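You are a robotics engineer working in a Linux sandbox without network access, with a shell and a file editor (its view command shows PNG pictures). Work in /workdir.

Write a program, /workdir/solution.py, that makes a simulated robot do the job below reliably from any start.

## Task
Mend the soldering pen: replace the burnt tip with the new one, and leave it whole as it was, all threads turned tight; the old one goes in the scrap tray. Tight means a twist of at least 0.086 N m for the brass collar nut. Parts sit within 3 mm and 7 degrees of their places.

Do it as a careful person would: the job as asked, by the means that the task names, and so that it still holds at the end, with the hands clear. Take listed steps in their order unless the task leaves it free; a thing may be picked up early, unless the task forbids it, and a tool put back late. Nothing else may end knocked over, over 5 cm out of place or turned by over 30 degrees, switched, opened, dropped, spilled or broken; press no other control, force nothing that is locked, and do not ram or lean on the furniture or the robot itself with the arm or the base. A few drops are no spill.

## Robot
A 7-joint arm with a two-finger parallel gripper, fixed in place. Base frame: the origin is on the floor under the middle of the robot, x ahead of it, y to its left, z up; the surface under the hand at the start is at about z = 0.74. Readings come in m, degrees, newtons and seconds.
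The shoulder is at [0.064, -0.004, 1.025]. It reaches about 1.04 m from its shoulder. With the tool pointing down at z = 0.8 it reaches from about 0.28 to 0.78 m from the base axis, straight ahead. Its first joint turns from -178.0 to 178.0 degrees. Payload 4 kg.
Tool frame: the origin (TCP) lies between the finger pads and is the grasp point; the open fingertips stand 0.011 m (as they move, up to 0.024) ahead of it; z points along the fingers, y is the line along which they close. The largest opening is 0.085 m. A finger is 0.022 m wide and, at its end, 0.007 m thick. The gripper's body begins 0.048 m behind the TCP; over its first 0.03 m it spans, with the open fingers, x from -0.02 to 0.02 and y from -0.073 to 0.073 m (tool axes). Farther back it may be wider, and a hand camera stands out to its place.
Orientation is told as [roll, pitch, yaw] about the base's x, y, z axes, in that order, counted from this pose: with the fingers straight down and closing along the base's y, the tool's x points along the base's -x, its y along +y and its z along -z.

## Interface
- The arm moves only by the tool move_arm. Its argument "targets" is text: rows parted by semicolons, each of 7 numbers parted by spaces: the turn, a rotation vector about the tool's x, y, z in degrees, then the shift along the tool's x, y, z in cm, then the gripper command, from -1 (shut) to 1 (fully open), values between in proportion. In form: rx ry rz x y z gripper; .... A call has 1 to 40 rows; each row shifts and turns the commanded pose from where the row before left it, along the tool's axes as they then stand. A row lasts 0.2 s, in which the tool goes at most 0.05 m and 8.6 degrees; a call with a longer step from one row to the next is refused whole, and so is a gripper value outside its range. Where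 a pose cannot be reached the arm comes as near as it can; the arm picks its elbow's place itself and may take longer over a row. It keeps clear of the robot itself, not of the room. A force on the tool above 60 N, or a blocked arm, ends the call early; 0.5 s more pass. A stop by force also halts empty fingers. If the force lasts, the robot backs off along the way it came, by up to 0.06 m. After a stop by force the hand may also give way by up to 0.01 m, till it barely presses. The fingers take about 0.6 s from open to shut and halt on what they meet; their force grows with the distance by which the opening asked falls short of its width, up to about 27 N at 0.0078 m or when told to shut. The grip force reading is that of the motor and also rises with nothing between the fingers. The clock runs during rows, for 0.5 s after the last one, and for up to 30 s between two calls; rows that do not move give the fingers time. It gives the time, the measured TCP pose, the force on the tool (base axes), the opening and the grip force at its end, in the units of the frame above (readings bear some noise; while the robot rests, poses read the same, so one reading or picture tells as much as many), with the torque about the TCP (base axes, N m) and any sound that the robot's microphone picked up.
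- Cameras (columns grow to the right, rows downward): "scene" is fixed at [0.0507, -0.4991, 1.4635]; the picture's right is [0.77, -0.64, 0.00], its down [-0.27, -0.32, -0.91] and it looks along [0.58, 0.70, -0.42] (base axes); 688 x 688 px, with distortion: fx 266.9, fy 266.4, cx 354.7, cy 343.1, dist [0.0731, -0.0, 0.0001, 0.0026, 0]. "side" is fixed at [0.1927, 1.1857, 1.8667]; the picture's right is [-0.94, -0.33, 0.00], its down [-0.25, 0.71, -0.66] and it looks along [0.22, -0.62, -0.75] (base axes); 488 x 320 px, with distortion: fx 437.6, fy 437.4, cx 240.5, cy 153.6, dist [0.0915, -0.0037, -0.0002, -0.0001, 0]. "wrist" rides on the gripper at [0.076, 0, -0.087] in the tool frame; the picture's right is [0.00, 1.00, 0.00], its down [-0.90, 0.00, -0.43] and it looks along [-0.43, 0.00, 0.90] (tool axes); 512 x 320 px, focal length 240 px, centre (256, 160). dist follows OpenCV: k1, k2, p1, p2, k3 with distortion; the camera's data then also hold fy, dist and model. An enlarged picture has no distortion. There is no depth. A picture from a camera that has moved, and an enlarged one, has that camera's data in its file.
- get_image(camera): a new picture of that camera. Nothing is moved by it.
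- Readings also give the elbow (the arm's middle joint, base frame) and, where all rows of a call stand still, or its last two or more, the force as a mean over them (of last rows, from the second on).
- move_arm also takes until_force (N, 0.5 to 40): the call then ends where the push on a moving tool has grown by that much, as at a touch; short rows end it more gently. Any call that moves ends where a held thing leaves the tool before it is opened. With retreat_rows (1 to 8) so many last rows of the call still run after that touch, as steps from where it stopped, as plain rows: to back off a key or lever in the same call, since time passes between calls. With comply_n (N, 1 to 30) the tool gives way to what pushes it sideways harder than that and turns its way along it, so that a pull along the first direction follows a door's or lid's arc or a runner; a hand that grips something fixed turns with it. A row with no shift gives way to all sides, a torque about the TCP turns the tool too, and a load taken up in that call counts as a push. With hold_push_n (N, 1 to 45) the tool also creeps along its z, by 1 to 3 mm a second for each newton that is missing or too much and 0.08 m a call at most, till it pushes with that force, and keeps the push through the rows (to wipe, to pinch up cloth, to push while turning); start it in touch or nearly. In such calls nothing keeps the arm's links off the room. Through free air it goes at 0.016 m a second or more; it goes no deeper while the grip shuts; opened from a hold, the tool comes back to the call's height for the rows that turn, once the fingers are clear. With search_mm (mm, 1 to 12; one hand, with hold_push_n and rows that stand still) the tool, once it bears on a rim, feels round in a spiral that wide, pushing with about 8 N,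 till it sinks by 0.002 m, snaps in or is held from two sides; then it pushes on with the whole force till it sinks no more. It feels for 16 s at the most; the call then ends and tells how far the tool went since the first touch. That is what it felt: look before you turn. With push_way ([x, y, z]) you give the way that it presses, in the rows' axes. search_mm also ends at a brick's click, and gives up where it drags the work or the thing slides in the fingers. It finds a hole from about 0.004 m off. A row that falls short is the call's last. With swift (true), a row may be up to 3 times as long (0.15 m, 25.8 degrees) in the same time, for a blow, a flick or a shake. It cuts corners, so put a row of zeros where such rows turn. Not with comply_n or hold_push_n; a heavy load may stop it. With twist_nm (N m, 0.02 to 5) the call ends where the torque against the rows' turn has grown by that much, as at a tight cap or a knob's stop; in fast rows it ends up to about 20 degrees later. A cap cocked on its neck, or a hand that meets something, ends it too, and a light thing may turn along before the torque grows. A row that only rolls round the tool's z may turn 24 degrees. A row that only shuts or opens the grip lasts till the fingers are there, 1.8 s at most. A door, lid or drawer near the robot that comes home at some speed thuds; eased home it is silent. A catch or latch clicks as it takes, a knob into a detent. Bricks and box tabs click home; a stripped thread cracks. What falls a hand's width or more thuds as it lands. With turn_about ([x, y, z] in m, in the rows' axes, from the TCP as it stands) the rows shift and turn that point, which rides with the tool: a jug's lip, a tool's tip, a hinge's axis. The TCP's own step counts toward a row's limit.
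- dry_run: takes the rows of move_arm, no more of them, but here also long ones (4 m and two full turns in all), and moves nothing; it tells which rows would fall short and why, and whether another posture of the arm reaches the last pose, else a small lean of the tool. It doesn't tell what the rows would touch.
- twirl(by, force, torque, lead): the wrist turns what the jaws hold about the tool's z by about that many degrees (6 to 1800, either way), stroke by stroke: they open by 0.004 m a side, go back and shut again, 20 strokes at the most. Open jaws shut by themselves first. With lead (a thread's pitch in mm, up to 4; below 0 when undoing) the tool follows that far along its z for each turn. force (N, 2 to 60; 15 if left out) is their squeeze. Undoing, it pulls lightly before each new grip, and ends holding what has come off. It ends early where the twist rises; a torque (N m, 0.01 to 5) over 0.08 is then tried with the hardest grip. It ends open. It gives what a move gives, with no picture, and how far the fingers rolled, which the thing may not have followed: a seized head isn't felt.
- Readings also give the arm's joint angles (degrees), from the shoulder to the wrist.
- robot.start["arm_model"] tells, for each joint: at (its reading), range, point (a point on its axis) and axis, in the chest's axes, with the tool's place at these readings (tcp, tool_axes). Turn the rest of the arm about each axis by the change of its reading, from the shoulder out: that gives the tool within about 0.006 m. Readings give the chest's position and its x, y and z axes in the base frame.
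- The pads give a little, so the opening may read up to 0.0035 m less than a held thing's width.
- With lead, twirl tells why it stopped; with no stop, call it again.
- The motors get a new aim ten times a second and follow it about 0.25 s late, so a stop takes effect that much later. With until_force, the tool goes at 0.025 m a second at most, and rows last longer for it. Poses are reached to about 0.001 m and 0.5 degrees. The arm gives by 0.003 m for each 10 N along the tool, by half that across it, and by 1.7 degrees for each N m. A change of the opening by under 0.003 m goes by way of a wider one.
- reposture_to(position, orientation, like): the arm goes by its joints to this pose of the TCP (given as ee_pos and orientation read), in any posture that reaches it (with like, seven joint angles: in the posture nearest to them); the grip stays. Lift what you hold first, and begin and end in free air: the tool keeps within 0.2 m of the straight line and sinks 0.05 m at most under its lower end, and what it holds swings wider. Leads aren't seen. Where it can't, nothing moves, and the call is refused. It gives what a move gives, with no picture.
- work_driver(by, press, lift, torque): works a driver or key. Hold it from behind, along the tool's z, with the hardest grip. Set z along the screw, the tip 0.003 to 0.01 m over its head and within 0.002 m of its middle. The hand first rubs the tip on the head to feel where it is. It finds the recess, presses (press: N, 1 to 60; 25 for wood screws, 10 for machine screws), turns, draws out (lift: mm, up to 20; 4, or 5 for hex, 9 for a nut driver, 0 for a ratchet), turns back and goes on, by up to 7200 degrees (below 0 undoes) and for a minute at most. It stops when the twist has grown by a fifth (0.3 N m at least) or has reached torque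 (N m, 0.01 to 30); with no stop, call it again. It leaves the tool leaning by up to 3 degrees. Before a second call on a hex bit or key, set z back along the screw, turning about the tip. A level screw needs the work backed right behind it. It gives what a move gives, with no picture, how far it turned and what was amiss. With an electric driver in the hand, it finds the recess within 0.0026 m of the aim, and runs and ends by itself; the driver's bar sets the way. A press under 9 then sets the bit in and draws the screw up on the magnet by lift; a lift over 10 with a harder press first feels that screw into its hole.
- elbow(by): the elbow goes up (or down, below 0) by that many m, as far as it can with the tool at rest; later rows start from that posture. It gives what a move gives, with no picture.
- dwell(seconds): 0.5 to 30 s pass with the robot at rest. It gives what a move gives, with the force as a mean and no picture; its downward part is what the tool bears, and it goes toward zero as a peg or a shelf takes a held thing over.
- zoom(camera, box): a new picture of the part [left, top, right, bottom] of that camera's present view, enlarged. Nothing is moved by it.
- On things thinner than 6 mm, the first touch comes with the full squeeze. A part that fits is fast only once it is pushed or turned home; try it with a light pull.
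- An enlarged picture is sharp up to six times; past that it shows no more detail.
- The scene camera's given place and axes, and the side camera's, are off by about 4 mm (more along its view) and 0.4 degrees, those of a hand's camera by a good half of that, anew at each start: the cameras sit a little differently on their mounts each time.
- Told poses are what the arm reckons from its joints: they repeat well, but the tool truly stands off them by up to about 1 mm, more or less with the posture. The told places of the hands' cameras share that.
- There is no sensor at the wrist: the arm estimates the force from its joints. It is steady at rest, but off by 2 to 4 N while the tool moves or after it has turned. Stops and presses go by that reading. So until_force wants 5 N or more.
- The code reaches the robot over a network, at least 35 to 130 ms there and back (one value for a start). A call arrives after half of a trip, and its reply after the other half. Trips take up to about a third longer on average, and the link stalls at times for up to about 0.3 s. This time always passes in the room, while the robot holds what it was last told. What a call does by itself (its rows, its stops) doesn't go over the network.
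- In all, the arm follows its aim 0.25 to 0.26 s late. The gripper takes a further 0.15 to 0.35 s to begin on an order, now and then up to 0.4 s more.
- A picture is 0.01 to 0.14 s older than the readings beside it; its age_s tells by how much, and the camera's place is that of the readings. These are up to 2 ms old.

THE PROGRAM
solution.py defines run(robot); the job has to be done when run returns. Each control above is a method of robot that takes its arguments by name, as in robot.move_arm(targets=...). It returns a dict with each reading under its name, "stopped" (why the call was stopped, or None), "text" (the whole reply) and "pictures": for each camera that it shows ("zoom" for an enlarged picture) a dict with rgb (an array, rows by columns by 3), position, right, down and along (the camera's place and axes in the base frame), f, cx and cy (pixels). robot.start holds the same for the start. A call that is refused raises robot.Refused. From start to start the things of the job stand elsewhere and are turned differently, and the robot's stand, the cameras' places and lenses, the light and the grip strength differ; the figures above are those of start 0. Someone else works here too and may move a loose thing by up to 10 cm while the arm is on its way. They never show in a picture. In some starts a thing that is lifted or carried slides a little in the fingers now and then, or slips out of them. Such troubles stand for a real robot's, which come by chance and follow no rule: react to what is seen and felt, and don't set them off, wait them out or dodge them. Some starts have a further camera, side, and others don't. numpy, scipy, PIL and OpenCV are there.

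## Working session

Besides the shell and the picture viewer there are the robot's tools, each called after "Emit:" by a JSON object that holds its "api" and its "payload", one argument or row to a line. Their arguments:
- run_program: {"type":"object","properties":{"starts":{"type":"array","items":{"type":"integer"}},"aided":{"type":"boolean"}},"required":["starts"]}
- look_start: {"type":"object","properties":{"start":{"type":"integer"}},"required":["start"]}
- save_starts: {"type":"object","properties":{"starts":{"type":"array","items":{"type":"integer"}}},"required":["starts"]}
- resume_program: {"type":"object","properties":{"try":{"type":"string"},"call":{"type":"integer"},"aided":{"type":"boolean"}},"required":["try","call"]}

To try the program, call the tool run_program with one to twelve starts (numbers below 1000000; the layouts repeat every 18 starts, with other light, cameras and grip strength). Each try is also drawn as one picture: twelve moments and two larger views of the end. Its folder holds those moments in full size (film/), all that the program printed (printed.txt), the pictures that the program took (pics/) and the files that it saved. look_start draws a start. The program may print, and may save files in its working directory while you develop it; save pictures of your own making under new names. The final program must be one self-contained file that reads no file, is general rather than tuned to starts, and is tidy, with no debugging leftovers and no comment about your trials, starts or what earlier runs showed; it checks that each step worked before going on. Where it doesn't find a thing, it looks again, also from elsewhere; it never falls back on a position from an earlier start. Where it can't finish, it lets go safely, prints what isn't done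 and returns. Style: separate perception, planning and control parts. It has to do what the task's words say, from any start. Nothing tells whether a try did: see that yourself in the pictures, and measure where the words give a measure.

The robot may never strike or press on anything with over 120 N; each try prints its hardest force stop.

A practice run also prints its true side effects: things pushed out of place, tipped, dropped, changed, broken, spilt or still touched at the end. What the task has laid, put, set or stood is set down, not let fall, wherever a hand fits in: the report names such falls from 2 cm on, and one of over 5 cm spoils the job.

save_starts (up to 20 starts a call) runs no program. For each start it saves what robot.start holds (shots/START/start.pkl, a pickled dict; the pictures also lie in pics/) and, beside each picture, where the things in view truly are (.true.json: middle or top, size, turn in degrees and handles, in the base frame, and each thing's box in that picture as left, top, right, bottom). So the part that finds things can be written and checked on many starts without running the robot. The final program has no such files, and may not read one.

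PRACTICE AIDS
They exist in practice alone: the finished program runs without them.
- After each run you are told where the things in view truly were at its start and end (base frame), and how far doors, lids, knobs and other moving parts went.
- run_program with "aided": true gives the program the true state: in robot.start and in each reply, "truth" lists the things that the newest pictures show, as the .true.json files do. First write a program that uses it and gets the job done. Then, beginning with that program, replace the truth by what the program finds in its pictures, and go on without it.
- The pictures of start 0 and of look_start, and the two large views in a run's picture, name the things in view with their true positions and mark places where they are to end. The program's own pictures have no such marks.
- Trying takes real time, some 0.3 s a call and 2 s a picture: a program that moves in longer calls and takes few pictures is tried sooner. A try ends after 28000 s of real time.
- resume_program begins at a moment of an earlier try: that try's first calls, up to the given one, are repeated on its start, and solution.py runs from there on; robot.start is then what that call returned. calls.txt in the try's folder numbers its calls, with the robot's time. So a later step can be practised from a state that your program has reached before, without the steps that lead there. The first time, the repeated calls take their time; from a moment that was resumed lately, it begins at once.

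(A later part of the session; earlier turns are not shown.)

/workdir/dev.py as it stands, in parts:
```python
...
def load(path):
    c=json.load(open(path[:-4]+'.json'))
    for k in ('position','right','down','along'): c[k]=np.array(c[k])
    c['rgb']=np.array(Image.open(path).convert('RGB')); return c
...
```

```bash
cd /workdir && cat dev.py && cat mont.py && ls runs && cat runs/011_start1/printed.txt | cut -c1-260 | head -150
```

```text
import json, numpy as np, glob
from PIL import Image
def load(path):
    c=json.load(open(path[:-4]+'.json'))
    for k in ('position','right','down','along'): c[k]=np.array(c[k])
    c['rgb']=np.array(Image.open(path).convert('RGB')); return c
def ray(c,u,v): return c['along']+c['right']*(u-c['cx'])/c['f']+c['down']*(v-c['cy'])/c['f']
def atz(c,u,v,z):
    d=ray(c,u,v); return c['position']+d*(z-c['position'][2])/d[2]
def proj(c,p):
    d=np.array(p)-c['position']; z=d@c['along']
    return np.stack([c['cx']+c['f']*(d@c['right'])/z, c['cy']+c['f']*(d@c['down'])/z],-1)
def elev(c,xy,z0,z1,half=0.015,res=1e-4):
    import cv2
    d=np.array(xy)-c['position'][:2]; d/=np.linalg.norm(d); s=np.array([-d[1],d[0]])
    Z,S=np.meshgrid(np.arange(z1,z0,-res),np.arange(-half,half,res),indexing='ij')
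    P=np.stack([xy[0]+S*s[0],xy[1]+S*s[1],Z],-1); uv=(proj(c,P)-0.5).astype(np.float32)
    return cv2.remap(c['rgb'],uv[...,0],uv[...,1],cv2.INTER_LINEAR)
import sys,glob
from PIL import Image, ImageDraw
out=sys.argv[1]; cols=int(sys.argv[2]); fs=sys.argv[3:]
ims=[Image.open(f).convert('RGB') for f in fs]
w=max(i.width for i in ims); h=max(i.height for i in ims)
W=Image.new('RGB',(w*cols,h*((len(ims)+cols-1)//cols)))
for k,(f,i) in enumerate(zip(fs,ims)):
    ImageDraw.Draw(i).text((2,2),'/'.join(f.split('/')[-3::2]),fill=(255,0,255))
    W.paste(i,(w*(k%cols),h*(k//cols)))
W.save(out)
002_start4
003_start4
004_start4
005_start4
006_start4
007_start4
008_start4
009_start4
010_start0
010_start1
010_start13
010_start2
010_start3
010_start6
010_start7
010_start9
011_start0
011_start1
011_start13
011_start2
011_start3
011_start6
011_start7
011_start9
go[0.42 0.35 1.13] 1.6 [0.4211, 0.3495, 1.1296] [-0.1, 0.2, 0.0] F [1.1, 1.9, 1.1] 0.09 w 0.0852 0.1 [45, 27, 2, 56, -1, 97, 137]   
   pic over  | old ([0.45, 0.45, 0.922], -90.0, 0)
go[0.45 0.45 1.  ] 4.0 [0.4505, 0.4499, 0.9998] [0.0, 0.0, 0.0] F [1.0, 1.1, -0.1] -0.17 w 0.0852 0.0 [50, 42, 3, 53, -2, 85, 132]    | rest ([0.377, 0.613, 0.751], -100.0, 0)
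elbow 4.9 [0.4505, 0.4499, 1.0] [0.0, 0.0, 0.0] F [1.1, 1.2, 0.1] -0.18 w 0.0852 0.1 [50, 42, 3, 53, -2, 85, 132]  {'out of reach, approached as far as the arm can': 'row 1'} 
go[0.45 0.45 0.96] 6.2 [0.4503, 0.4494, 0.96] [0.0, 0.1, 0.0] F [0.6, 1.4, 0.6] -0.16 w 0.0852 0.0 [50, 43, 2, 58, -2, 79, 132]   
go[0.45 0.45 0.96] 9.4 [0.4507, 0.4497, 0.9611] [-0.1, -0.1, -90.2] F [0.8, 5.2, 1.6] 0.28 w 0.0852 0.0 [59, 44, 23, 59, -16, 80, 50]   
go[0.45 0.45 0.96] 12.3 [0.4507, 0.4497, 0.9604] [-0.1, -0.1, -175.0] F [1.8, 6.6, 3.3] 0.29 w 0.0852 0.1 [67, 47, 42, 59, -30, 83, -26]   
go[0.45 0.45 0.96] 15.9 [0.4506, 0.4498, 0.9607] [0.1, 0.0, -90.0] F [0.5, 5.1, 2.3] 0.11 w 0.0852 0.0 [59, 44, 22, 59, -15, 80, 50]   
go[0.45 0.45 0.96] 19.1 [0.4502, 0.45, 0.9594] [-0.1, -0.2, 0.3] F [0.4, 1.7, 0.6] -0.07 w 0.0852 0.1 [50, 43, 2, 59, -2, 78, 132]   
go[0.45  0.42  0.975] 20.0 [0.4504, 0.4198, 0.9744] [0.1, 0.0, 0.1] F [1.3, 2.7, 0.0] 0.13 w 0.0852 0.1 [48, 39, 2, 63, -1, 78, 134]   
go[0.45  0.48  0.975] 21.1 [0.4502, 0.4797, 0.9742] [-0.2, 0.1, 0.1] F [1.8, 2.1, 0.2] -0.13 w 0.0852 0.1 [52, 47, 4, 49, -2, 85, 131]   
go[0.45 0.45 0.96] 22.5 [0.4498, 0.4499, 0.9597] [0.2, 0.1, 0.0] F [1.0, 2.0, 0.2] 0.01 w 0.0344 0.1 [50, 43, 3, 59, -2, 78, 132]   
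go[0.45 0.45 0.92] 23.4 [0.4496, 0.4498, 0.9198] [0.1, 0.2, 0.0] F [0.8, 2.4, 0.3] -0.04 w 0.0344 0.1 [50, 45, 2, 63, -2, 72, 132]   
go[0.45 0.45 0.9 ] 24.8 [0.451, 0.4499, 0.9001] [0.1, 0.1, 0.0] F [-0.6, -0.6, 0.0] 0.15 w 0.0344 0.0 [50, 46, 2, 65, -2, 70, 132]   
back 28.9 [0.4504, 0.4511, 0.9007] [-0.3, 0.1, 159.7] F [1.0, 5.1, 2.5] 0.28 w 0.0344 0.1 [78, 60, 73, 66, -56, 88, -36]   
go[0.45 0.45 0.9 ] 29.6 [0.4504, 0.4498, 0.9] [-0.3, 0.1, 160.0] F [1.1, 5.3, 1.0] 0.27 w 0.0344 0.1 [78, 60, 73, 67, -56, 87, -36]   
undo 33.3 [0.4491, 0.4501, 0.9014] [0.1, 0.1, 0.2] F [-4.3, -0.5, 1.9] -0.05 w 0.0204 40.5 [24, 62, -68, 63, 55, 85, 100]    | nut ([0.45, 0.45, 0.876], 109.0, 0)
back 37.0 [0.4505, 0.4493, 0.9004] [-0.2, 0.2, 160.0] F [1.7, 3.8, 1.7] 0.61 w 0.0336 0.1 [78, 60, 73, 67, -56, 88, -36]   
go[0.45 0.45 0.9 ] 37.8 [0.4504, 0.4496, 0.9] [-0.2, 0.1, 160.2] F [2.1, 4.1, 2.3] 0.59 w 0.0336 0.1 [78, 60, 73, 67, -56, 87, -36]   
undo 41.5 [0.4493, 0.45, 0.901] [0.2, 0.1, 0.4] F [-5.0, 0.5, 0.3] -0.07 w 0.0216 40.7 [24, 62, -68, 63, 55, 85, 100]    | nut ([0.45, 0.45, 0.877], -50.0, 0)
back 45.6 [0.4497, 0.4501, 0.9013] [-0.2, 0.0, 159.9] F [0.8, 4.8, 1.2] 0.3 w 0.0344 0.1 [78, 60, 73, 67, -56, 88, -36]   
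go[0.45 0.45 0.9 ] 46.5 [0.4502, 0.4498, 0.9004] [-0.1, 0.0, 160.1] F [0.2, 4.7, 2.4] 0.37 w 0.0344 0.0 [77, 60, 73, 66, -56, 88, -36]   
undo 50.1 [0.4496, 0.45, 0.9018] [0.2, 0.0, 0.5] F [-3.3, -1.4, -0.8] -0.01 w 0.0208 40.8 [24, 62, -68, 63, 55, 85, 100]    | nut ([0.45, 0.45, 0.877], 147.0, 0)
back 54.4 [0.4505, 0.4499, 0.9015] [-0.1, 0.0, 159.9] F [1.9, 6.3, 1.4] 0.43 w 0.0348 0.1 [78, 60, 73, 66, -56, 88, -36]   
go[0.45 0.45 0.9 ] 55.2 [0.4496, 0.4499, 0.9005] [-0.1, 0.0, 160.0] F [2.7, 5.9, 1.3] 0.44 w 0.0348 0.0 [78, 60, 73, 67, -56, 88, -36]   
undo 58.9 [0.4501, 0.4503, 0.9009] [0.2, 0.1, -0.2] F [-0.1, 1.7, -0.2] 0.0 w 0.022 41.3 [24, 62, -68, 63, 55, 85, 100]    | nut ([0.45, 0.45, 0.878], -13.0, 0)
back 62.7 [0.4498, 0.4501, 0.9006] [0.0, 0.1, 159.9] F [0.9, 4.2, 4.0] 0.36 w 0.0348 0.1 [78, 60, 72, 66, -56, 88, -36]   
go[0.45 0.45 0.9 ] 63.5 [0.45, 0.4498, 0.9002] [0.0, 0.0, 160.0] F [0.5, 4.0, 4.0] 0.38 w 0.0348 0.1 [77, 60, 72, 66, -56, 88, -36]   
undo 67.2 [0.45, 0.4501, 0.9008] [0.2, 0.1, 0.0] F [-1.9, 0.1, -1.3] -0.05 w 0.0212 40.3 [24, 62, -68, 63, 55, 86, 100]    | nut ([0.45, 0.45, 0.878], -179.0, 0)
back 71.0 [0.4497, 0.4496, 0.9015] [0.1, 0.1, 160.0] F [1.4, 4.9, 2.5] 0.49 w 0.034 0.1 [78, 60, 72, 66, -56, 88, -37]    | nut ([0.45, 0.45, 0.878], -178.0, 0)
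go[0.45 0.45 0.9 ] 71.8 [0.45, 0.4503, 0.9002] [0.2, 0.1, 160.1] F [1.8, 5.6, 3.2] 0.56 w 0.034 0.2 [77, 60, 72, 66, -56, 88, -37]   
undo 75.4 [0.4498, 0.4501, 0.901] [0.1, 0.0, 0.4] F [-3.3, 0.3, 0.1] -0.04 w 0.022 40.7 [24, 62, -68, 63, 55, 85, 100]    | nut ([0.45, 0.45, 0.879], 22.0, 0)
back 78.9 [0.4505, 0.4501, 0.902] [0.0, 0.1, 159.9] F [0.7, 5.1, 3.2] 0.34 w 0.0336 0.1 [77, 60, 73, 66, -56, 88, -37]   
go[0.45 0.45 0.9 ] 79.7 [0.4501, 0.4496, 0.8995] [0.0, 0.1, 159.9] F [1.4, 4.9, 3.7] 0.38 w 0.0336 0.0 [77, 60, 72, 67, -56, 88, -36]   
undo 83.4 [0.4498, 0.4501, 0.9002] [0.1, 0.1, 0.0] F [-3.2, 0.0, -0.8] -0.23 w 0.0208 40.7 [24, 62, -68, 63, 55, 85, 100]    | nut ([0.45, 0.45, 0.879], -143.0, 0)
back 87.2 [0.4495, 0.4499, 0.9] [-0.2, 0.1, 160.1] F [1.9, 2.8, 4.2] 0.36 w 0.034 0.0 [78, 60, 73, 67, -56, 87, -36]   
go[0.45 0.45 0.9 ] 88.0 [0.4501, 0.4496, 0.9001] [-0.2, 0.1, 160.2] F [1.9, 3.4, 3.9] 0.39 w 0.034 0.1 [78, 60, 73, 67, -56, 87, -36]   
undo 91.9 [0.4498, 0.4499, 0.901] [0.2, 0.0, 0.2] F [-3.7, 0.8, -0.7] -0.11 w 0.022 40.5 [24, 62, -68, 63, 55, 85, 100]    | nut ([0.45, 0.45, 0.88], 58.0, 0)
back 95.7 [0.4499, 0.45, 0.9012] [-0.2, 0.1, 160.2] F [0.9, 3.8, 3.2] 0.49 w 0.0336 0.0 [78, 60, 73, 67, -56, 88, -36]    | nut ([0.45, 0.45, 0.88], 57.0, 0)
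go[0.45 0.45 0.9 ] 96.5 [0.4499, 0.4499, 0.9] [-0.2, 0.1, 160.3] F [0.6, 3.4, 3.7] 0.44 w 0.0336 0.1 [78, 60, 73, 67, -56, 88, -36]   
undo 100.2 [0.4489, 0.4502, 0.9009] [0.1, 0.1, 0.4] F [-5.7, -0.1, 0.3] -0.05 w 0.0208 40.6 [24, 62, -68, 63, 55, 86, 100]    | nut ([0.45, 0.45, 0.88], -106.0, 0)
back 105.5 [0.4513, 0.4496, 0.9016] [-0.2, 0.0, 159.9] F [2.1, 4.6, 1.6] 0.2 w 0.034 0.1 [77, 60, 72, 66, -56, 88, -36]   
go[0.45 0.45 0.9 ] 106.3 [0.4496, 0.45, 0.9002] [-0.2, 0.0, 159.9] F [3.0, 4.2, 2.1] 0.33 w 0.034 0.1 [78, 60, 72, 67, -56, 87, -36]   
undo 110.1 [0.4489, 0.4501, 0.901] [0.3, -0.1, 0.3] F [-3.5, 3.4, -0.9] 0.06 w 0.022 40.4 [24, 62, -68, 64, 55, 85, 100]    | nut ([0.45, 0.45, 0.881], 95.0, 0)
back 114.0 [0.45, 0.4497, 0.9006] [0.1, 0.1, 159.9] F [0.2, 5.4, 3.6] 0.31 w 0.0336 0.1 [77, 60, 72, 66, -56, 88, -37]   
go[0.45 0.45 0.9 ] 115.5 [0.45, 0.4496, 0.9008] [0.2, 0.1, 160.0] F [0.1, 4.7, 3.5] 0.28 w 0.0336 0.1 [77, 60, 72, 66, -56, 88, -37]   
undo 119.5 [0.4498, 0.45, 0.9015] [0.2, -0.1, -0.1] F [1.0, 1.0, -0.7] 0.11 w 0.0212 40.9 [24, 62, -68, 64, 55, 85, 100]    | nut ([0.45, 0.45, 0.882], -71.0, 1)
go[0.45   0.45   0.9056] 121.3 [0.4499, 0.4501, 0.9064] [0.2, -0.1, -0.1] F [-0.3, -0.2, -2.2] -0.12 w 0.0212 40.7 [24, 61, -68, 63, 55, 86, 100]    | nut ([0.45, 0.45, 0.886], -71.0, 1)
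go[0.45   0.45   0.9006] 122.5 [0.4498, 0.4498, 0.9014] [0.2, -0.1, -0.1] F [0.3, 0.2, 0.7] 0.11 w 0.0212 41.1 [24, 62, -68, 64, 55, 85, 100]    | nut ([0.45, 0.45, 0.882], -71.0, 0)
go[0.45   0.45   0.9006] 123.7 [0.4497, 0.4498, 0.9013] [0.2, -0.1, -0.1] F [0.4, 0.1, -0.3] 0.11 w 0.034 0.0 [24, 62, -68, 64, 55, 85, 100]    | nut ([0.45, 0.45, 0.881], -71.0, 0)
go[0.45 0.45 0.96] 124.7 [0.4497, 0.4502, 0.9606] [0.3, -0.1, 0.0] F [-0.5, -0.7, -0.1] -0.06 w 0.034 0.0 [25, 58, -69, 57, 52, 92, 103]   
elbow 127.3 [0.4501, 0.4504, 0.9606] [0.1, 0.0, 0.1] F [0.7, -1.9, -0.9] 0.02 w 0.034 0.0 [42, 44, -16, 58, 11, 79, 125]  {'out of reach, approached as far as the arm can': 'row 1'} 
go[0.45 0.45 0.96] 128.1 [0.4501, 0.4503, 0.9602] [0.0, 0.0, 0.1] F [0.9, -1.7, -0.8] 0.03 w 0.034 0.2 [42, 44, -16, 58, 11, 79, 125]   
go[0.45 0.45 0.93] 129.0 [0.4492, 0.4499, 0.9299] [0.0, 0.0, 0.1] F [-0.7, -0.3, -0.2] 0.11 w 0.034 0.1 [42, 45, -16, 62, 12, 74, 124]   
go[0.45 0.45 0.92] 129.8 [0.4505, 0.4498, 0.9209] [0.0, 0.0, 0.1] F [-1.0, -0.9, -1.1] 0.08 w 0.034 0.1 [42, 46, -16, 62, 12, 73, 124]   
go[0.45 0.45 0.92] 131.3 [0.4504, 0.4499, 0.9208] [0.1, 0.0, 0.1] F [-1.0, -0.9, -1.2] 0.08 w 0.0112 40.9 [42, 46, -16, 62, 12, 73, 124]   
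go[0.45  0.45  1.005] 134.2 [0.4499, 0.4501, 1.005] [0.1, 0.0, 0.1] F [-0.4, -2.3, -2.1] -0.07 w 0.0112 40.8 [42, 43, -16, 52, 11, 86, 125]    | bar ([0.45, 0.45, 0.986], -90.0, 0) | nut ([0.449, 0.45, 0.96], -71.0, 0) | old ([0.45, 0.45, 0.922], -90.0, 1)
go[0.4036 0.6083 1.005 ] 137.0 [0.4122, 0.5775, 1.0042] [0.0, 0.2, -59.5] F [-0.4, 1.4, 2.7] 0.15 w 0.0112 40.7 [58, 66, -5, 1, 5, 112, 62]  {'out of reach, approached as far as the arm can': 'row 9 (row 9: joint 4 at its end (1 is at the shoulder); short by 0
resync
   pic bar_carry  | bar ([0.412, 0.578, 0.986], -150.0, 0)
go[0.3748 0.5999 0.85  ] 139.2 [0.3754, 0.5991, 0.8499] [0.0, 0.2, -59.4] F [0.5, 2.3, 1.9] 0.09 w 0.0112 40.3 [60, 62, -6, 41, 5, 78, 56]    | bar ([0.375, 0.6, 0.831], -150.0, 0) | nut ([0.375, 0.6, 0.805], -130.0, 0)
go[0.4324 0.6168 0.85  ] 140.6 [0.4333, 0.616, 0.8502] [0.0, 0.3, -59.4] F [0.0, 1.4, 1.9] 0.19 w 0.0112 40.9 [58, 75, -6, 10, 5, 94, 61]    | bar ([0.433, 0.616, 0.831], -150.0, 0) | nut ([0.433, 0.617, 0.805], -130.0, 0)
   pic pegfull0.03  | nut ([0.432, 0.617, 0.805], -130.0, 0)
go[0.4036 0.6083 0.835 ] 141.9 [0.4042, 0.6076, 0.8352] [0.1, 0.2, -59.4] F [0.5, 0.9, 2.6] 0.17 w 0.0112 40.8 [59, 67, -6, 32, 5, 81, 58]    | bar ([0.404, 0.608, 0.816], -150.0, 0) | nut ([0.404, 0.608, 0.79], -130.0, 0)
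go[0.4036 0.6083 0.82  ] 142.8 [0.4036, 0.6089, 0.8212] [0.1, 0.2, -59.4] F [-0.2, 1.5, 0.1] 0.08 w 0.0112 41.2 [59, 68, -6, 32, 6, 80, 58]    | bar ([0.404, 0.609, 0.802], -150.0, 0) | nut ([0.403, 0.609, 0.776], -130.0, 0)
go[0.4036 0.6083 0.79  ] 146.1 [0.4041, 0.6087, 0.7948] [0.0, 0.2, -59.5] F [0.6, 0.7, 0.6] 0.11 w 0.0112 40.4 [59, 69, -6, 34, 6, 77, 58] stopped in row 11: the force on the tool changed by as much as was ask   | bar ([0.404, 0.609, 0.776], -150.0, 0) | nut (
go[0.4041 0.6087 0.7948] 147.4 [0.4041, 0.6087, 0.7947] [0.0, 0.2, -59.5] F [0.6, 1.1, -0.1] 0.09 w 0.034 0.0 [59, 69, -6, 34, 6, 77, 58]   
go[0.4036 0.6083 0.99  ] 149.9 [0.4024, 0.6067, 0.9549] [0.3, 0.3, -59.4] F [1.3, 0.4, -0.6] -0.01 w 0.034 0.1 [60, 70, -3, 3, 3, 107, 60]  {'out of reach, approached as far as the arm can': 'row 5 (row 5: joint 4 at its end (1 is at the shoulder); short by 0.
resync
go[0.45 0.45 0.99] 152.2 [0.4493, 0.4503, 0.9904] [0.3, -0.1, 0.2] F [0.8, -2.0, -0.9] -0.04 w 0.034 0.0 [42, 43, -16, 54, 11, 83, 125]   
go[0.45  0.45  0.955] 153.2 [0.4504, 0.4501, 0.9548] [0.1, -0.1, 0.0] F [-0.2, -1.6, -0.9] -0.15 w 0.034 0.1 [42, 44, -16, 59, 11, 78, 124]   
go[0.45  0.45  0.928] 154.1 [0.4496, 0.4497, 0.9292] [0.1, -0.2, 0.0] F [1.0, -2.8, -1.0] -0.17 w 0.034 0.1 [42, 45, -16, 62, 12, 74, 124]   
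go[0.45  0.45  0.928] 155.5 [0.4496, 0.4498, 0.9279] [0.1, -0.1, 0.0] F [0.8, -2.8, -1.8] -0.14 w 0.008 40.8 [42, 45, -16, 62, 12, 74, 124]    | old ([0.45, 0.45, 0.923], -90.0, 0)
go[0.45  0.45  0.965] 157.6 [0.4498, 0.4499, 0.9653] [0.1, -0.1, 0.0] F [0.1, -3.2, -0.9] -0.28 w 0.008 40.5 [42, 44, -16, 58, 11, 80, 124]    | old ([0.45, 0.45, 0.96], -90.0, 0)
go[0.416 0.284 0.965] 159.3 [0.4157, 0.2836, 0.9656] [0.2, -0.2, 0.0] F [1.0, -1.9, -0.7] -0.05 w 0.0076 40.7 [27, 25, -17, 91, 8, 65, 134]    | old ([0.416, 0.283, 0.961], -103.0, 0)
   pic tray  | old ([0.416, 0.284, 0.96], -103.0, 0)
go[0.416 0.284 0.79 ] 161.1 [0.4161, 0.2839, 0.7903] [0.1, -0.2, 0.0] F [2.2, -2.1, -1.9] -0.14 w 0.0076 41.1 [30, 40, -13, 104, 14, 38, 129]    | old ([0.416, 0.284, 0.785], -103.0, 0)
go[0.416 0.284 0.768] 163.7 [0.4156, 0.2841, 0.7714] [0.1, -0.1, 0.0] F [-2.3, -0.1, 1.2] 0.01 w 0.0076 40.6 [30, 42, -12, 104, 15, 35, 128] stopped in row 8: the force on the tool changed by as much as was aske   | old ([0.416, 0.284, 0.767], -103.0, 0)
go[0.4156 0.2841 0.7714] 164.9 [0.4157, 0.2841, 0.7714] [0.1, -0.1, 0.0] F [-2.1, 0.2, 0.7] 0.01 w 0.0336 0.0 [30, 42, -12, 104, 15, 35, 128]    | old ([0.416, 0.284, 0.766], -103.0, 0)
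go[0.416 0.284 0.87 ] 166.2 [0.4161, 0.2842, 0.8704] [0.1, -0.2, 0.0] F [-2.1, 0.0, -0.8] -0.28 w 0.0336 0.1 [27, 32, -17, 99, 12, 50, 131]   
go[0.416 0.284 0.97 ] 167.6 [0.4164, 0.2844, 0.9706] [0.2, -0.2, 0.0] F [-2.1, 0.0, -0.4] -0.18 w 0.0336 0.0 [26, 25, -18, 90, 8, 66, 134]   
go[0.45 0.45 0.97] 169.2 [0.4504, 0.4503, 0.9692] [-0.2, 0.1, 0.0] F [-1.9, -1.5, 0.3] 0.04 w 0.0336 0.1 [41, 44, -18, 56, 12, 81, 124]   
go[0.45  0.45  0.945] 170.0 [0.4508, 0.4506, 0.9453] [0.0, 0.0, 0.0] F [-1.4, -0.7, -0.1] -0.13 w 0.0336 0.1 [41, 45, -18, 59, 13, 77, 123]   
go[0.45 0.45 0.97] 170.9 [0.451, 0.4502, 0.9694] [0.0, 0.0, 0.0] F [-1.3, -0.4, -0.4] -0.18 w 0.0336 0.2 [42, 44, -16, 56, 11, 81, 124]   
go[0.308 0.626 0.97 ] 172.9 [0.3088, 0.6264, 0.9705] [-0.1, -0.3, -51.2] F [-2.0, 1.0, 1.7] 0.2 w 0.0852 0.1 [67, 60, -6, 22, 5, 98, 59]   
go[0.2847 0.6072 0.835 ] 174.5 [0.2849, 0.607, 0.8339] [-0.2, -0.2, -51.0] F [-1.9, 3.3, 1.7] 0.15 w 0.0852 0.2 [67, 58, -7, 53, 6, 70, 56]   
go[0.3313 0.6448 0.835 ] 175.9 [0.3322, 0.6447, 0.8336] [-0.3, -0.2, -51.0] F [-4.1, 1.1, 2.1] 0.28 w 0.0852 0.0 [66, 68, -6, 29, 6, 83, 60]   
go[0.308 0.626 0.825] 177.6 [0.3087, 0.6263, 0.8239] [0.0, -0.3, -51.0] F [-0.9, 2.8, 1.1] 0.38 w 0.0296 0.1 [66, 63, -7, 44, 6, 74, 58]   
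go[0.308 0.626 0.8  ] 178.7 [0.3075, 0.6259, 0.8002] [0.0, -0.3, -51.0] F [-1.5, 1.6, 1.0] 0.08 w 0.0296 0.1 [66, 64, -7, 45, 6, 71, 58]   
go[0.308 0.626 0.779] 179.6 [0.3078, 0.6253, 0.779] [-0.1, -0.3, -51.0] F [-1.0, 1.5, 1.6] 0.17 w 0.0296 0.0 [67, 65, -5, 46, 5, 69, 58]   
go[0.308 0.626 0.779] 181.0 [0.308, 0.6254, 0.7789] [-0.1, -0.3, -51.0] F [-1.3, 1.5, 2.0] 0.17 w 0.008 40.7 [67, 65, -5, 46, 5, 69, 58]    | new ([0.308, 0.625, 0.773], -101.0, 0) | bar ([0.404, 0.609, 0.776], -149.0, 0)
go[0.308 0.626 0.81 ] 182.9 [0.3087, 0.626, 0.81] [-0.1, -0.3, -51.0] F [-1.1, 2.8, 0.8] 0.08 w 0.008 40.9 [67, 63, -5, 45, 5, 72, 58]    | new ([0.309, 0.626, 0.804], -101.0, 0)
go[0.308 0.626 0.97 ] 184.4 [0.3087, 0.6257, 0.9697] [-0.1, -0.3, -50.9] F [-3.0, 1.5, -0.5] 0.2 w 0.008 41.0 [67, 60, -6, 23, 5, 98, 60]    | new ([0.309, 0.626, 0.963], -101.0, 0)
go[0.45 0.45 0.97] 186.4 [0.4501, 0.4508, 0.971] [0.2, 0.1, 0.1] F [-3.4, -0.5, 1.3] 0.02 w 0.008 40.9 [41, 44, -18, 56, 12, 81, 124]    | new ([0.45, 0.451, 0.965], -50.0, 0)
go[0.45 0.45 0.96] 187.2 [0.4501, 0.4492, 0.96] [0.1, 0.0, -0.1] F [-2.9, -1.0, 0.6] -0.01 w 0.008 41.1 [42, 44, -16, 58, 11, 79, 124]    | new ([0.45, 0.449, 0.954], -50.0, 0)
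go[0.45  0.45  0.953] 188.0 [0.4497, 0.4499, 0.9527] [0.0, 0.1, -0.1] F [-1.7, -0.4, 2.5] -0.06 w 0.008 40.9 [42, 44, -16, 59, 11, 78, 124]    | new ([0.45, 0.45, 0.946], -50.0, 0)
go[0.45  0.45  0.925] 191.0 [0.4501, 0.4503, 0.9286] [0.0, 0.1, -0.1] F [-0.7, 0.5, 0.2] 0.21 w 0.008 40.5 [42, 46, -16, 61, 12, 74, 124] stopped in row 10: the force on the tool changed by as much as was ask   | new ([0.45, 0.45, 0.923], -50.0, 0)
go[0.4501 0.4503 0.9286] 192.3 [0.4501, 0.4503, 0.9286] [0.0, 0.1, -0.1] F [-0.6, 0.3, -0.5] 0.2 w 0.034 0.0 [42, 46, -16, 61, 12, 74, 124]    | new ([0.45, 0.45, 0.922], -50.0, 1)
go[0.45  0.45  0.955] 193.1 [0.4498, 0.4495, 0.9553] [0.1, 0.1, -0.1] F [-0.3, 0.3, -2.1] -0.07 w 0.0336 0.1 [42, 44, -16, 59, 11, 78, 124]   
go[0.45 0.45 0.99] 194.0 [0.4502, 0.4496, 0.9898] [0.1, 0.1, -0.1] F [0.6, -0.2, -1.3] 0.14 w 0.0336 0.0 [42, 43, -16, 54, 11, 84, 125]   
go[0.404 0.609 0.99 ] 196.7 [0.4094, 0.5866, 0.9897] [0.3, -0.1, -63.6] F [0.5, 1.9, -0.1] 0.18 w 0.0852 0.0 [59, 67, -3, 2, 4, 110, 57]  {'out of reach, approached as far as the arm can': 'row 9 (row 9: joint 4 at its end (1 is at the shoulder); short by 0.00
resync
go[0.3752 0.6007 0.84  ] 198.7 [0.3755, 0.5998, 0.8395] [0.3, -0.1, -63.6] F [0.8, 2.0, 0.2] 0.25 w 0.0852 0.0 [61, 62, -4, 41, 4, 76, 52]   
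go[0.4328 0.6173 0.84  ] 200.0 [0.4327, 0.6166, 0.84] [0.2, 0.0, -63.6] F [-0.7, 3.0, -0.1] 0.34 w 0.0852 0.0 [58, 75, -4, 13, 4, 92, 57]   
go[0.404 0.609 0.835] 201.8 [0.4042, 0.6085, 0.8346] [0.2, -0.1, -63.6] F [1.1, 3.3, 0.8] 0.23 w 0.0344 0.0 [59, 67, -4, 31, 4, 82, 55]   
go[0.404 0.609 0.815] 202.7 [0.404, 0.6095, 0.8151] [0.2, -0.1, -63.6] F [0.7, 3.4, 0.0] 0.28 w 0.0344 0.1 [59, 68, -4, 32, 4, 79, 54]   
go[0.404 0.609 0.794] 203.7 [0.4037, 0.6085, 0.7941] [0.2, -0.1, -63.6] F [0.4, 3.8, 0.1] 0.3 w 0.0344 0.0 [59, 69, -5, 34, 5, 76, 54]   
go[0.404 0.609 0.794] 205.1 [0.4036, 0.6085, 0.7939] [0.2, -0.1, -63.6] F [0.1, 4.2, 0.2] 0.35 w 0.0112 40.7 [59, 69, -5, 34, 5, 76, 54]   
go[0.404 0.609 0.82 ] 206.8 [0.4036, 0.6086, 0.8201] [0.2, -0.1, -63.6] F [0.6, 1.6, -1.5] 0.24 w 0.0112 41.2 [59, 68, -5, 33, 5, 80, 54]    | bar ([0.404, 0.609, 0.802], -149.0, 0) | nut ([0.403, 0.609, 0.776], -130.0, 2) | rest ([0.378, 0.614, 0.751], -100.0
   pic bar2_up  | nut ([0.403, 0.609, 0.775], -130.0, 2)
go[0.404 0.609 1.015] 209.1 [0.4037, 0.6075, 0.9527] [0.4, 0.1, -63.7] F [0.1, 2.1, -0.8] 0.22 w 0.0112 40.5 [60, 71, -4, 1, 4, 108, 56]  {'out of reach, approached as far as the arm can': 'row 4 (row 4: joint 4 at its end (1 is at the shoulder); short by 0.02
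resync
go[0.45  0.45  1.015] 211.6 [0.4502, 0.4493, 1.0156] [0.3, -0.1, 0.1] F [-1.1, -0.2, -1.9] -0.02 w 0.0112 40.7 [42, 43, -17, 50, 11, 88, 125]    | bar ([0.449, 0.449, 0.997], -86.0, 0) | nut ([0.45, 0.449, 0.971], -66.0, 2)
go[0.45  0.45  1.002] 212.4 [0.4499, 0.4498, 1.002] [0.3, -0.1, 0.1] F [-1.5, -0.3, -1.9] -0.06 w 0.0112 40.0 [42, 43, -17, 53, 12, 85, 125]    | bar ([0.449, 0.45, 0.984], -86.0, 0) | nut ([0.45, 0.449, 0.958], -66.0, 2)
go[0.45  0.45  0.975] 214.3 [0.4499, 0.4501, 0.9749] [0.3, -0.1, 0.0] F [2.0, 0.7, 1.5] 0.19 w 0.0112 40.7 [42, 44, -17, 56, 12, 81, 124]    | bar ([0.449, 0.45, 0.957], -86.0, 0) | nut ([0.449, 0.45, 0.93], -66.0, 2)
go[0.45  0.45  0.916] 217.3 [0.4503, 0.4503, 0.9198] [0.3, -0.1, 0.1] F [-0.6, -1.8, 5.0] 0.11 w 0.0112 40.9 [41, 46, -17, 63, 13, 73, 123]    | new ([0.45, 0.45, 0.922], -49.0, 0) | bar ([0.449, 0.45, 0.902], -86.0, 0) | nut ([0.45, 0.45, 0.881], -66.0, 0)
go[0.45  0.45  0.916] 219.3 [0.4502, 0.4501, 0.9198] [0.2, -0.1, 0.1] F [0.4, -0.6, -0.5] 0.04 w 0.034 0.1 [41, 46, -17, 63, 13, 73, 123]   
go[0.45 0.45 0.91] 220.2 [0.4505, 0.4504, 0.9106] [0.3, -0.1, 0.1] F [0.1, -1.6, -0.6] -0.01 w 0.034 0.0 [41, 46, -17, 64, 13, 72, 123]   
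go[0.45   0.45   0.9005] 220.9 [0.4492, 0.4504, 0.9006] [0.2, -0.1, 0.1] F [-1.5, -1.9, -1.2] 0.09 w 0.034 0.0 [41, 47, -17, 65, 13, 70, 123]   
do 225.2 [0.4505, 0.4497, 0.8995] [-0.1, 0.2, 159.5] F [0.7, 4.2, 2.4] 0.27 w 0.0212 24.0 [76, 57, 64, 67, -49, 83, -40]    | nut ([0.45, 0.45, 0.881], 89.0, 0)
back 229.1 [0.4502, 0.4492, 0.8993] [0.3, -0.2, 0.2] F [0.0, 0.4, 0.1] -0.15 w 0.0344 0.0 [22, 65, -76, 64, 62, 89, 97]   
go[0.45   0.45   0.9005] 229.9 [0.449, 0.4507, 0.9006] [0.2, -0.2, 0.0] F [0.0, -0.8, 0.1] -0.24 w 0.0344 0.0 [23, 65, -76, 64, 62, 89, 97]   
do 233.6 [0.4505, 0.4497, 0.8998] [-0.3, 0.2, 159.8] F [1.1, 0.4, 2.3] 0.2 w 0.022 35.1 [76, 57, 64, 67, -49, 83, -40]    | nut ([0.45, 0.45, 0.88], -111.0, 0)
back 237.7 [0.4496, 0.45, 0.8998] [0.3, -0.2, 0.1] F [0.1, 1.0, 0.0] -0.02 w 0.034 0.1 [22, 65, -76, 64, 62, 89, 97]   
go[0.45   0.45   0.9005] 238.6 [0.4492, 0.4502, 0.8998] [0.2, -0.2, -0.1] F [0.4, 0.1, 0.0] 0.02 w 0.034 0.0 [23, 65, -76, 64, 62, 89, 97]   
do 242.3 [0.4499, 0.45, 0.8993] [0.1, -0.2, 159.7] F [-0.5, 1.1, 0.6] 0.28 w 0.0208 23.9 [75, 57, 64, 66, -49, 84, -40]    | nut ([0.45, 0.45, 0.88], 52.0, 0)
back 246.1 [0.4502, 0.4509, 0.8986] [0.1, -0.2, -0.1] F [-0.6, -0.5, 0.3] 0.01 w 0.0344 0.1 [23, 66, -76, 63, 62, 90, 97]   
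go[0.45   0.45   0.9005] 247.7 [0.4498, 0.45, 0.9002] [-0.1, -0.2, -0.2] F [-0.1, -1.1, -0.6] -0.07 w 0.0344 0.1 [23, 65, -76, 63, 62, 90, 97]   
do 251.4 [0.4499, 0.45, 0.8993] [-0.3, 0.2, 159.9] F [-2.6, 3.2, 1.7] 0.21 w 0.022 35.0 [76, 57, 64, 67, -49, 83, -39]    | nut ([0.45, 0.45, 0.879], -149.0, 0)
back 255.8 [0.449, 0.4497, 0.8999] [0.2, -0.2, 0.0] F [0.5, -1.2, -2.3] -0.14 w 0.034 0.1 [23, 65, -76, 64, 62, 89, 97]    | nut ([0.45, 0.45, 0.879], -148.0, 0)
go[0.45   0.45   0.9005] 256.6 [0.4493, 0.4505, 0.9001] [0.2, -0.2, 0.0] F [-0.4, -1.1, -1.7] -0.15 w 0.034 0.0 [23, 65, -76, 64, 62, 89, 97]   
do 260.4 [0.4501, 0.4498, 0.8994] [-0.1, 0.1, 159.5] F [3.0, 0.8, 0.2] 0.21 w 0.0208 24.4 [76, 57, 64, 66, -50, 83, -40]    | nut ([0.45, 0.45, 0.879], 15.0, 0)
back 265.0 [0.4506, 0.4504, 0.8997] [0.1, 0.0, 0.1] F [-0.4, -1.2, -1.9] -0.13 w 0.0344 0.1 [23, 65, -76, 63, 62, 89, 97]   
go[0.45   0.45   0.9005] 265.8 [0.4498, 0.4511, 0.8992] [-0.1, 0.0, -0.1] F [0.1, -0.9, -1.3] -0.12 w 0.0344 0.1 [23, 65, -76, 63, 62, 89, 97]   
do 269.7 [0.4503, 0.4499, 0.8994] [-0.3, 0.1, 159.9] F [0.5, 3.2, 1.8] 0.33 w 0.022 31.4 [76, 57, 64, 67, -50, 83, -39]    | nut ([0.45, 0.45, 0.878], 174.0, 0)
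back 273.4 [0.4499, 0.4501, 0.8989] [0.2, -0.2, 0.0] F [-0.9, -0.6, -1.2] -0.03 w 0.034 0.0 [23, 65, -76, 64, 62, 89, 97]   
go[0.45   0.45   0.9005] 274.2 [0.4491, 0.4499, 0.8996] [0.2, -0.2, -0.2] F [-1.2, -0.4, -0.9] -0.09 w 0.034 0.0 [23, 65, -76, 64, 62, 89, 97]   
do 278.1 [0.4507, 0.4497, 0.899] [-0.3, -0.1, 159.6] F [2.6, 3.0, 1.8] 0.37 w 0.0208 23.5 [76, 57, 65, 67, -50, 83, -39]    | nut ([0.45, 0.45, 0.878], -21.0, 0)
back 281.8 [0.45, 0.4493, 0.8996] [0.3, 0.0, 0.3] F [0.8, 0.5, -0.9] -0.01 w 0.0344 0.0 [22, 65, -76, 64, 62, 89, 97]   
go[0.45   0.45   0.9005] 282.6 [0.4495, 0.4508, 0.8998] [0.2, -0.1, 0.1] F [1.3, -0.2, -1.1] 0.0 w 0.0344 0.1 [23, 65, -76, 63, 62, 89, 97]   
do 286.3 [0.4501, 0.4498, 0.8987] [-0.2, 0.0, 159.4] F [2.4, 1.3, 0.3] 0.27 w 0.022 35.3 [76, 57, 65, 67, -50, 83, -40]    | nut ([0.45, 0.45, 0.877], 139.0, 0)
back 291.1 [0.4497, 0.4503, 0.8988] [0.0, -0.1, 0.1] F [-0.3, -0.2, -0.5] -0.03 w 0.0336 0.2 [23, 65, -76, 63, 62, 89, 97]    | nut ([0.45, 0.45, 0.877], 138.0, 0)
go[0.45   0.45   0.9005] 291.9 [0.449, 0.4507, 0.8999] [-0.1, -0.1, -0.1] F [-1.0, -0.6, -0.4] -0.1 w 0.034 0.0 [23, 65, -76, 63, 62, 89, 97]   
do 295.6 [0.4504, 0.4497, 0.8992] [-0.2, -0.1, 159.6] F [2.7, 0.8, 0.1] 0.19 w 0.0208 26.8 [76, 57, 65, 66, -50, 84, -39]    | nut ([0.45, 0.45, 0.876], -57.0, 0)
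back 300.2 [0.4502, 0.4497, 0.8991] [0.2, 0.0, 0.1] F [-1.2, -0.4, -1.1] -0.06 w 0.0344 0.2 [23, 65, -76, 64, 61, 89, 97]    | nut ([0.45, 0.45, 0.876], -58.0, 0)
go[0.45   0.45   0.9005] 301.0 [0.45, 0.4508, 0.9005] [0.2, 0.0, -0.1] F [-1.5, -0.5, -1.9] -0.07 w 0.0344 0.0 [23, 65, -75, 63, 61, 89, 97]   
do 304.7 [0.4498, 0.4499, 0.9002] [-0.1, 0.1, 159.4] F [0.6, 0.8, 1.3] 0.05 w 0.0216 24.0 [76, 57, 65, 66, -50, 84, -40]    | nut ([0.45, 0.45, 0.876], 101.0, 0)
back 309.3 [0.4503, 0.4504, 0.899] [0.3, 0.2, 0.2] F [-0.8, -0.6, -1.7] 0.02 w 0.0344 0.1 [23, 65, -75, 63, 61, 89, 98]   
go[0.45   0.45   0.9005] 310.4 [0.4495, 0.4508, 0.9009] [0.3, 0.1, 0.0] F [-0.4, -0.5, -2.0] -0.02 w 0.0344 0.1 [23, 65, -75, 63, 61, 89, 98]   
do 314.3 [0.4503, 0.4497, 0.9011] [-0.1, 0.3, 160.0] F [0.0, 0.9, 3.0] 0.47 w 0.0208 26.4 [76, 57, 66, 66, -50, 84, -39]    | nut ([0.45, 0.45, 0.875], -89.0, 0)
```

```bash
cd /workdir && cat > slides.py <<'E'
import pickle,glob,numpy as np
for f in sorted(glob.glob('runs/011_*/log.pkl')):
    L=pickle.load(open(f,'rb')); print(f,len(L))
    s=''
    for e in L:
        t=e['tag']
        n={'bar':'bar','old':'old','new':'new'}.get(t[:3])
        if n and t.split('_')[-1] in('grip','up','carry','pre','set'):
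            T=e['T'][n]; d=(np.array(T[0])-e['r']['ee_pos'])*1000
            s+=f" {t}:{d[0]:.0f},{d[1]:.0f},{d[2]:.0f}/t{T[2]}"
    print(s)
    print({k:(L[0]['T'].get(k),L[-1]['T'].get(k)) for k in ('rest','tray','old')})
E
python3 slides.py; python3 - <<'E'
import json,glob
for s in range(18):
    T={}
    for f in glob.glob(f'/workdir/shots/{s}/pics/*.true.json'):
        j=json.load(open(f))
        for t in (j if isinstance(j,list) else j.get('things',j)):
            T[t['name']]=t
    import numpy as np
    def c(n): 
        return (T[n]['centre'][:2],T[n]['yaw']) if n in T else None
    import pickle
    st=pickle.load(open(f'/workdir/shots/{s}/start.pkl','rb'))
    print(s,c('brass collar nut'),c('wooden tip rest'),c('new tip'),c('scrap tray'),st['ee_pos'],st['chest position'],list(st['pictures']))
E
```

```text
runs/011_start0/log.pkl 21
 bar_grip:0,-0,-18/t0 bar_up:-0,-0,-19/t0 bar_carry:0,0,-19/t0 bar_pre:0,0,-19/t1
{'rest': (None, ([0.531, 0.595, 0.751], -84.0, 0)), 'tray': (([0.395, 0.442, 0.749], -178.0, 0), ([0.395, 0.442, 0.749], -178.0, 0)), 'old': (([0.5, 0.45, 0.922], -90.0, 0), ([0.5, 0.45, 0.922], -90.0, 0))}
runs/011_start1/log.pkl 52
 bar_grip:-0,0,-19/t0 bar_up:0,-0,-19/t0 bar_carry:-0,0,-18/t0 bar_pre:0,0,-19/t0 bar_set:-0,0,-19/t0 old_grip:0,0,-5/t0 old_up:0,0,-5/t0 old_carry:0,0,-6/t0 old_pre:-0,0,-5/t0 new_grip:0,-0,-6/t0 new_up:0,0,-6/t0 new_pre:0,0,-7/t0 new_set:-0,-0,-6/t0 bar2_grip:0,0,-18/t0 bar2_up:0,0,-18/t0 bar2_pre:-1,0,-18/t0 bar2_set:-1,-0,-18/t0
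{'rest': (None, ([0.378, 0.614, 0.751], -100.0, 0)), 'tray': (([0.416, 0.284, 0.749], -115.0, 0), ([0.416, 0.284, 0.749], -115.0, 0)), 'old': (([0.45, 0.45, 0.922], -90.0, 0), ([0.416, 0.284, 0.766], -103.0, 0))}
runs/011_start13/log.pkl 52
 bar_grip:0,1,-18/t0 bar_up:1,0,-19/t1 bar_carry:0,-1,-18/t1 bar_pre:0,1,-18/t1 bar_set:1,0,-18/t1 old_grip:0,0,-5/t0 old_up:-1,1,-5/t0 old_carry:1,0,-5/t0 old_pre:1,-0,-5/t0 new_grip:0,0,-7/t0 new_up:-0,-0,-6/t0 new_pre:-0,1,-6/t0 new_set:0,-0,-7/t0 bar2_grip:-0,-0,-18/t0 bar2_up:1,-1,-19/t0 bar2_pre:1,0,-19/t0 bar2_set:1,0,-18/t0
{'rest': (([0.395, 0.44, 0.751], -97.0, 0), ([0.397, 0.441, 0.751], -97.0, 0)), 'tray': (([0.352, 0.212, 0.749], -78.0, 0), ([0.352, 0.212, 0.749], -78.0, 0)), 'old': (([0.45, 0.3, 0.922], -90.0, 0), ([0.353, 0.212, 0.766], -86.0, 0))}
runs/011_start2/log.pkl 52
 bar_grip:-1,1,-18/t0 bar_up:-1,1,-19/t0 bar_carry:-1,1,-19/t1 bar_pre:-1,1,-19/t1 bar_set:-1,2,-19/t0 old_grip:0,1,-3/t0 old_up:1,1,-4/t0 old_carry:1,1,-4/t0 old_pre:0,1,-5/t0 new_grip:-0,-0,-6/t0 new_up:-0,-1,-6/t0 new_pre:1,1,-6/t0 new_set:1,1,-7/t0 bar2_grip:-0,1,-18/t0 bar2_up:0,1,-18/t0 bar2_pre:1,1,-18/t0 bar2_set:0,1,-18/t0
{'rest': (([0.57, 0.497, 0.751], -109.0, 0), ([0.571, 0.498, 0.751], -108.0, 0)), 'tray': (([0.513, 0.235, 0.749], -126.0, 0), ([0.513, 0.235, 0.749], -126.0, 0)), 'old': (([0.55, 0.4, 0.922], -90.0, 0), ([0.514, 0.237, 0.766], -103.0, 0))}
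runs/011_start3/log.pkl 52
 bar_grip:0,-0,-19/t0 bar_up:1,0,-21/t2 bar_carry:0,0,-21/t2 bar_pre:1,0,-21/t2 bar_set:1,-0,-21/t0 old_grip:-0,0,-4/t1 old_up:-0,0,-5/t1 old_carry:0,-0,-5/t1 old_pre:-1,0,-5/t1 new_grip:0,1,-5/t0 new_up:-0,-0,-6/t0 new_pre:-1,-0,-6/t0 new_set:-0,0,-6/t0 bar2_grip:-1,0,-18/t0 bar2_up:0,0,-19/t0 bar2_pre:-0,-0,-18/t0 bar2_set:-1,0,-18/t0
{'rest': (([0.446, 0.35, 0.751], -67.0, 0), ([0.447, 0.351, 0.751], -67.0, 0)), 'tray': (None, ([0.476, 0.098, 0.749], -99.0, 0)), 'old': (([0.5, 0.25, 0.922], -90.0, 0), ([0.477, 0.098, 0.766], -89.0, 0))}
runs/011_start6/log.pkl 52
 bar_grip:-0,1,-18/t0 bar_up:-0,0,-20/t2 bar_carry:-0,0,-20/t1 bar_pre:-0,0,-20/t2 bar_set:-1,0,-20/t2 old_grip:0,0,-6/t1 old_up:1,0,-5/t1 old_carry:1,-1,-5/t1 old_pre:0,1,-5/t1 new_grip:-1,-0,-6/t0 new_up:-0,1,-6/t0 new_pre:0,0,-6/t0 new_set:-0,0,-7/t0 bar2_grip:-0,1,-18/t1 bar2_up:-1,1,-18/t1 bar2_pre:-1,1,-19/t0 bar2_set:-1,-0,-18/t0
{'rest': (([0.531, 0.48, 0.751], -71.0, 0), ([0.531, 0.481, 0.751], -71.0, 0)), 'tray': (([0.582, 0.227, 0.749], -71.0, 0), ([0.582, 0.227, 0.749], -71.0, 0)), 'old': (None, ([0.582, 0.228, 0.766], -88.0, 0))}
runs/011_start7/log.pkl 52
 bar_grip:-1,0,-17/t0 bar_up:0,-0,-19/t0 bar_carry:-0,0,-18/t0 bar_pre:-0,1,-19/t0 bar_set:0,1,-18/t0 old_grip:0,0,-6/t0 old_up:-0,0,-6/t0 old_carry:0,-0,-6/t0 old_pre:-0,0,-5/t0 new_grip:0,0,-6/t0 new_up:0,-0,-6/t0 new_pre:0,1,-6/t0 new_set:0,0,-5/t0 bar2_grip:0,0,-18/t0 bar2_up:0,-1,-32/t0 bar2_pre:0,1,-33/t0 bar2_set:1,0,-32/t1
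{'rest': (([0.522, 0.331, 0.751], -87.0, 0), ([0.523, 0.332, 0.751], -86.0, 0)), 'tray': (None, ([0.535, 0.078, 0.749], -97.0, 0)), 'old': (([0.55, 0.25, 0.922], -90.0, 0), ([0.534, 0.077, 0.766], -104.0, 0))}
runs/011_start9/log.pkl 52
 bar_grip:1,-1,-18/t0 bar_up:0,-0,-19/t1 bar_carry:1,-0,-19/t1 bar_pre:1,-0,-18/t2 bar_set:1,-1,-18/t1 old_grip:0,0,-4/t0 old_up:0,-1,-5/t0 old_carry:1,-0,-4/t0 old_pre:0,-1,-4/t0 new_grip:1,-1,-6/t0 new_up:1,-0,-6/t0 new_pre:-0,-1,-7/t0 new_set:-0,-1,-7/t0 bar2_grip:1,-0,-18/t0 bar2_up:1,-1,-18/t0 bar2_pre:0,-1,-18/t0 bar2_set:-0,-1,-18/t0
{'rest': (([0.381, 0.53, 0.751], -77.0, 0), ([0.382, 0.531, 0.751], -77.0, 0)), 'tray': (([0.287, 0.291, 0.749], -77.0, 0), ([0.287, 0.291, 0.749], -77.0, 0)), 'old': (None, ([0.287, 0.291, 0.766], -88.0, 0))}
0 ([0.5, 0.45], -90.0) None ([0.461, 0.588], -84.0) ([0.395, 0.442], -178.0) [0.2902, 0.2392, 1.1269] [0.0001, -0.0001, 1.0249] ['scene', 'wrist', 'side']
1 ([0.45, 0.45], -90.0) None ([0.308, 0.626], -100.0) ([0.416, 0.284], -115.0) [0.2522, 0.2791, 1.1553] [0.0, -0.0, 1.0246] ['scene', 'wrist', 'side']
2 ([0.55, 0.4], -90.0) None ([0.504, 0.52], -109.0) None [0.2129, 0.3103, 1.171] [0.0, 0.0, 1.0248] ['scene', 'wrist', 'side']
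3 ([0.5, 0.25], -90.0) None ([0.382, 0.323], -67.0) None [0.1563, 0.3422, 1.1406] [-0.0, 0.0001, 1.0249] ['scene', 'wrist', 'side']
4 ([0.45, 0.3], -90.0) ([0.421, 0.411], -80.0) ([0.352, 0.4], -80.0) ([0.369, 0.194], -107.0) [0.2925, 0.3548, 1.0999] [0.0, 0.0, 1.0249] ['scene', 'wrist', 'side']
5 ([0.45, 0.3], -90.0) ([0.401, 0.442], -119.0) ([0.34, 0.476], -119.0) None [0.2338, 0.3743, 1.1215] [-0.0001, -0.0, 1.0247] ['scene', 'wrist', 'side']
6 ([0.6, 0.4], -90.0) None ([0.465, 0.458], -71.0) ([0.582, 0.227], -71.0) [0.3701, 0.2731, 1.1381] [-0.0, 0.0001, 1.0246] ['scene', 'wrist', 'side']
7 ([0.55, 0.25], -90.0) None ([0.452, 0.327], -87.0) None [0.15, 0.3451, 1.1641] [-0.0, 0.0002, 1.0246] ['scene', 'wrist', 'side']
8 ([0.5, 0.4], -90.0) None ([0.38, 0.578], -111.0) None [0.0282, 0.3749, 1.1418] [0.0002, 0.0, 1.0247] ['scene', 'wrist', 'side']
9 ([0.4, 0.4], -90.0) None ([0.312, 0.514], -77.0) ([0.287, 0.291], -77.0) [0.3406, 0.309, 1.1672] [-0.0002, -0.0001, 1.0247] ['scene', 'wrist', 'side']
10 ([0.45, 0.4], -90.0) None ([0.375, 0.536], -79.0) ([0.348, 0.272], -90.0) [0.2502, 0.2812, 1.1386] [0.0, 0.0001, 1.0246] ['scene', 'wrist', 'side']
11 ([0.6, 0.35], -90.0) None ([0.441, 0.479], -100.0) None [0.3228, 0.2697, 1.1227] [-0.0002, -0.0, 1.0247] ['scene', 'wrist', 'side']
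12 ([0.45, 0.3], -90.0) None ([0.396, 0.461], -87.0) None [0.0927, 0.364, 1.1837] [0.0001, -0.0, 1.0248] ['scene', 'wrist', 'side']
13 ([0.45, 0.3], -90.0) None ([0.326, 0.449], -97.0) None [0.3721, 0.0541, 1.1839] [0.0001, -0.0001, 1.0248] ['scene', 'wrist', 'side']
14 ([0.55, 0.4], -90.0) None ([0.429, 0.544], -103.0) ([0.466, 0.292], -124.0) [0.1924, 0.3231, 1.1002] [-0.0001, 0.0001, 1.0248] ['scene', 'wrist', 'side']
15 ([0.45, 0.4], -90.0) None ([0.347, 0.499], -81.0) None [0.3377, 0.1654, 1.1775] [0.0, -0.0, 1.0246] ['scene', 'wrist', 'side']
16 ([0.6, 0.3], -90.0) None ([0.453, 0.428], -105.0) None [0.29, 0.2401, 1.1978] [0.0002, 0.0, 1.0247] ['scene', 'wrist', 'side']
17 ([0.45, 0.3], -90.0) None ([0.456, 0.42], -109.0) None [0.3563, 0.1221, 1.2256] [-0.0001, 0.0, 1.0248] ['scene', 'wrist', 'side']
```

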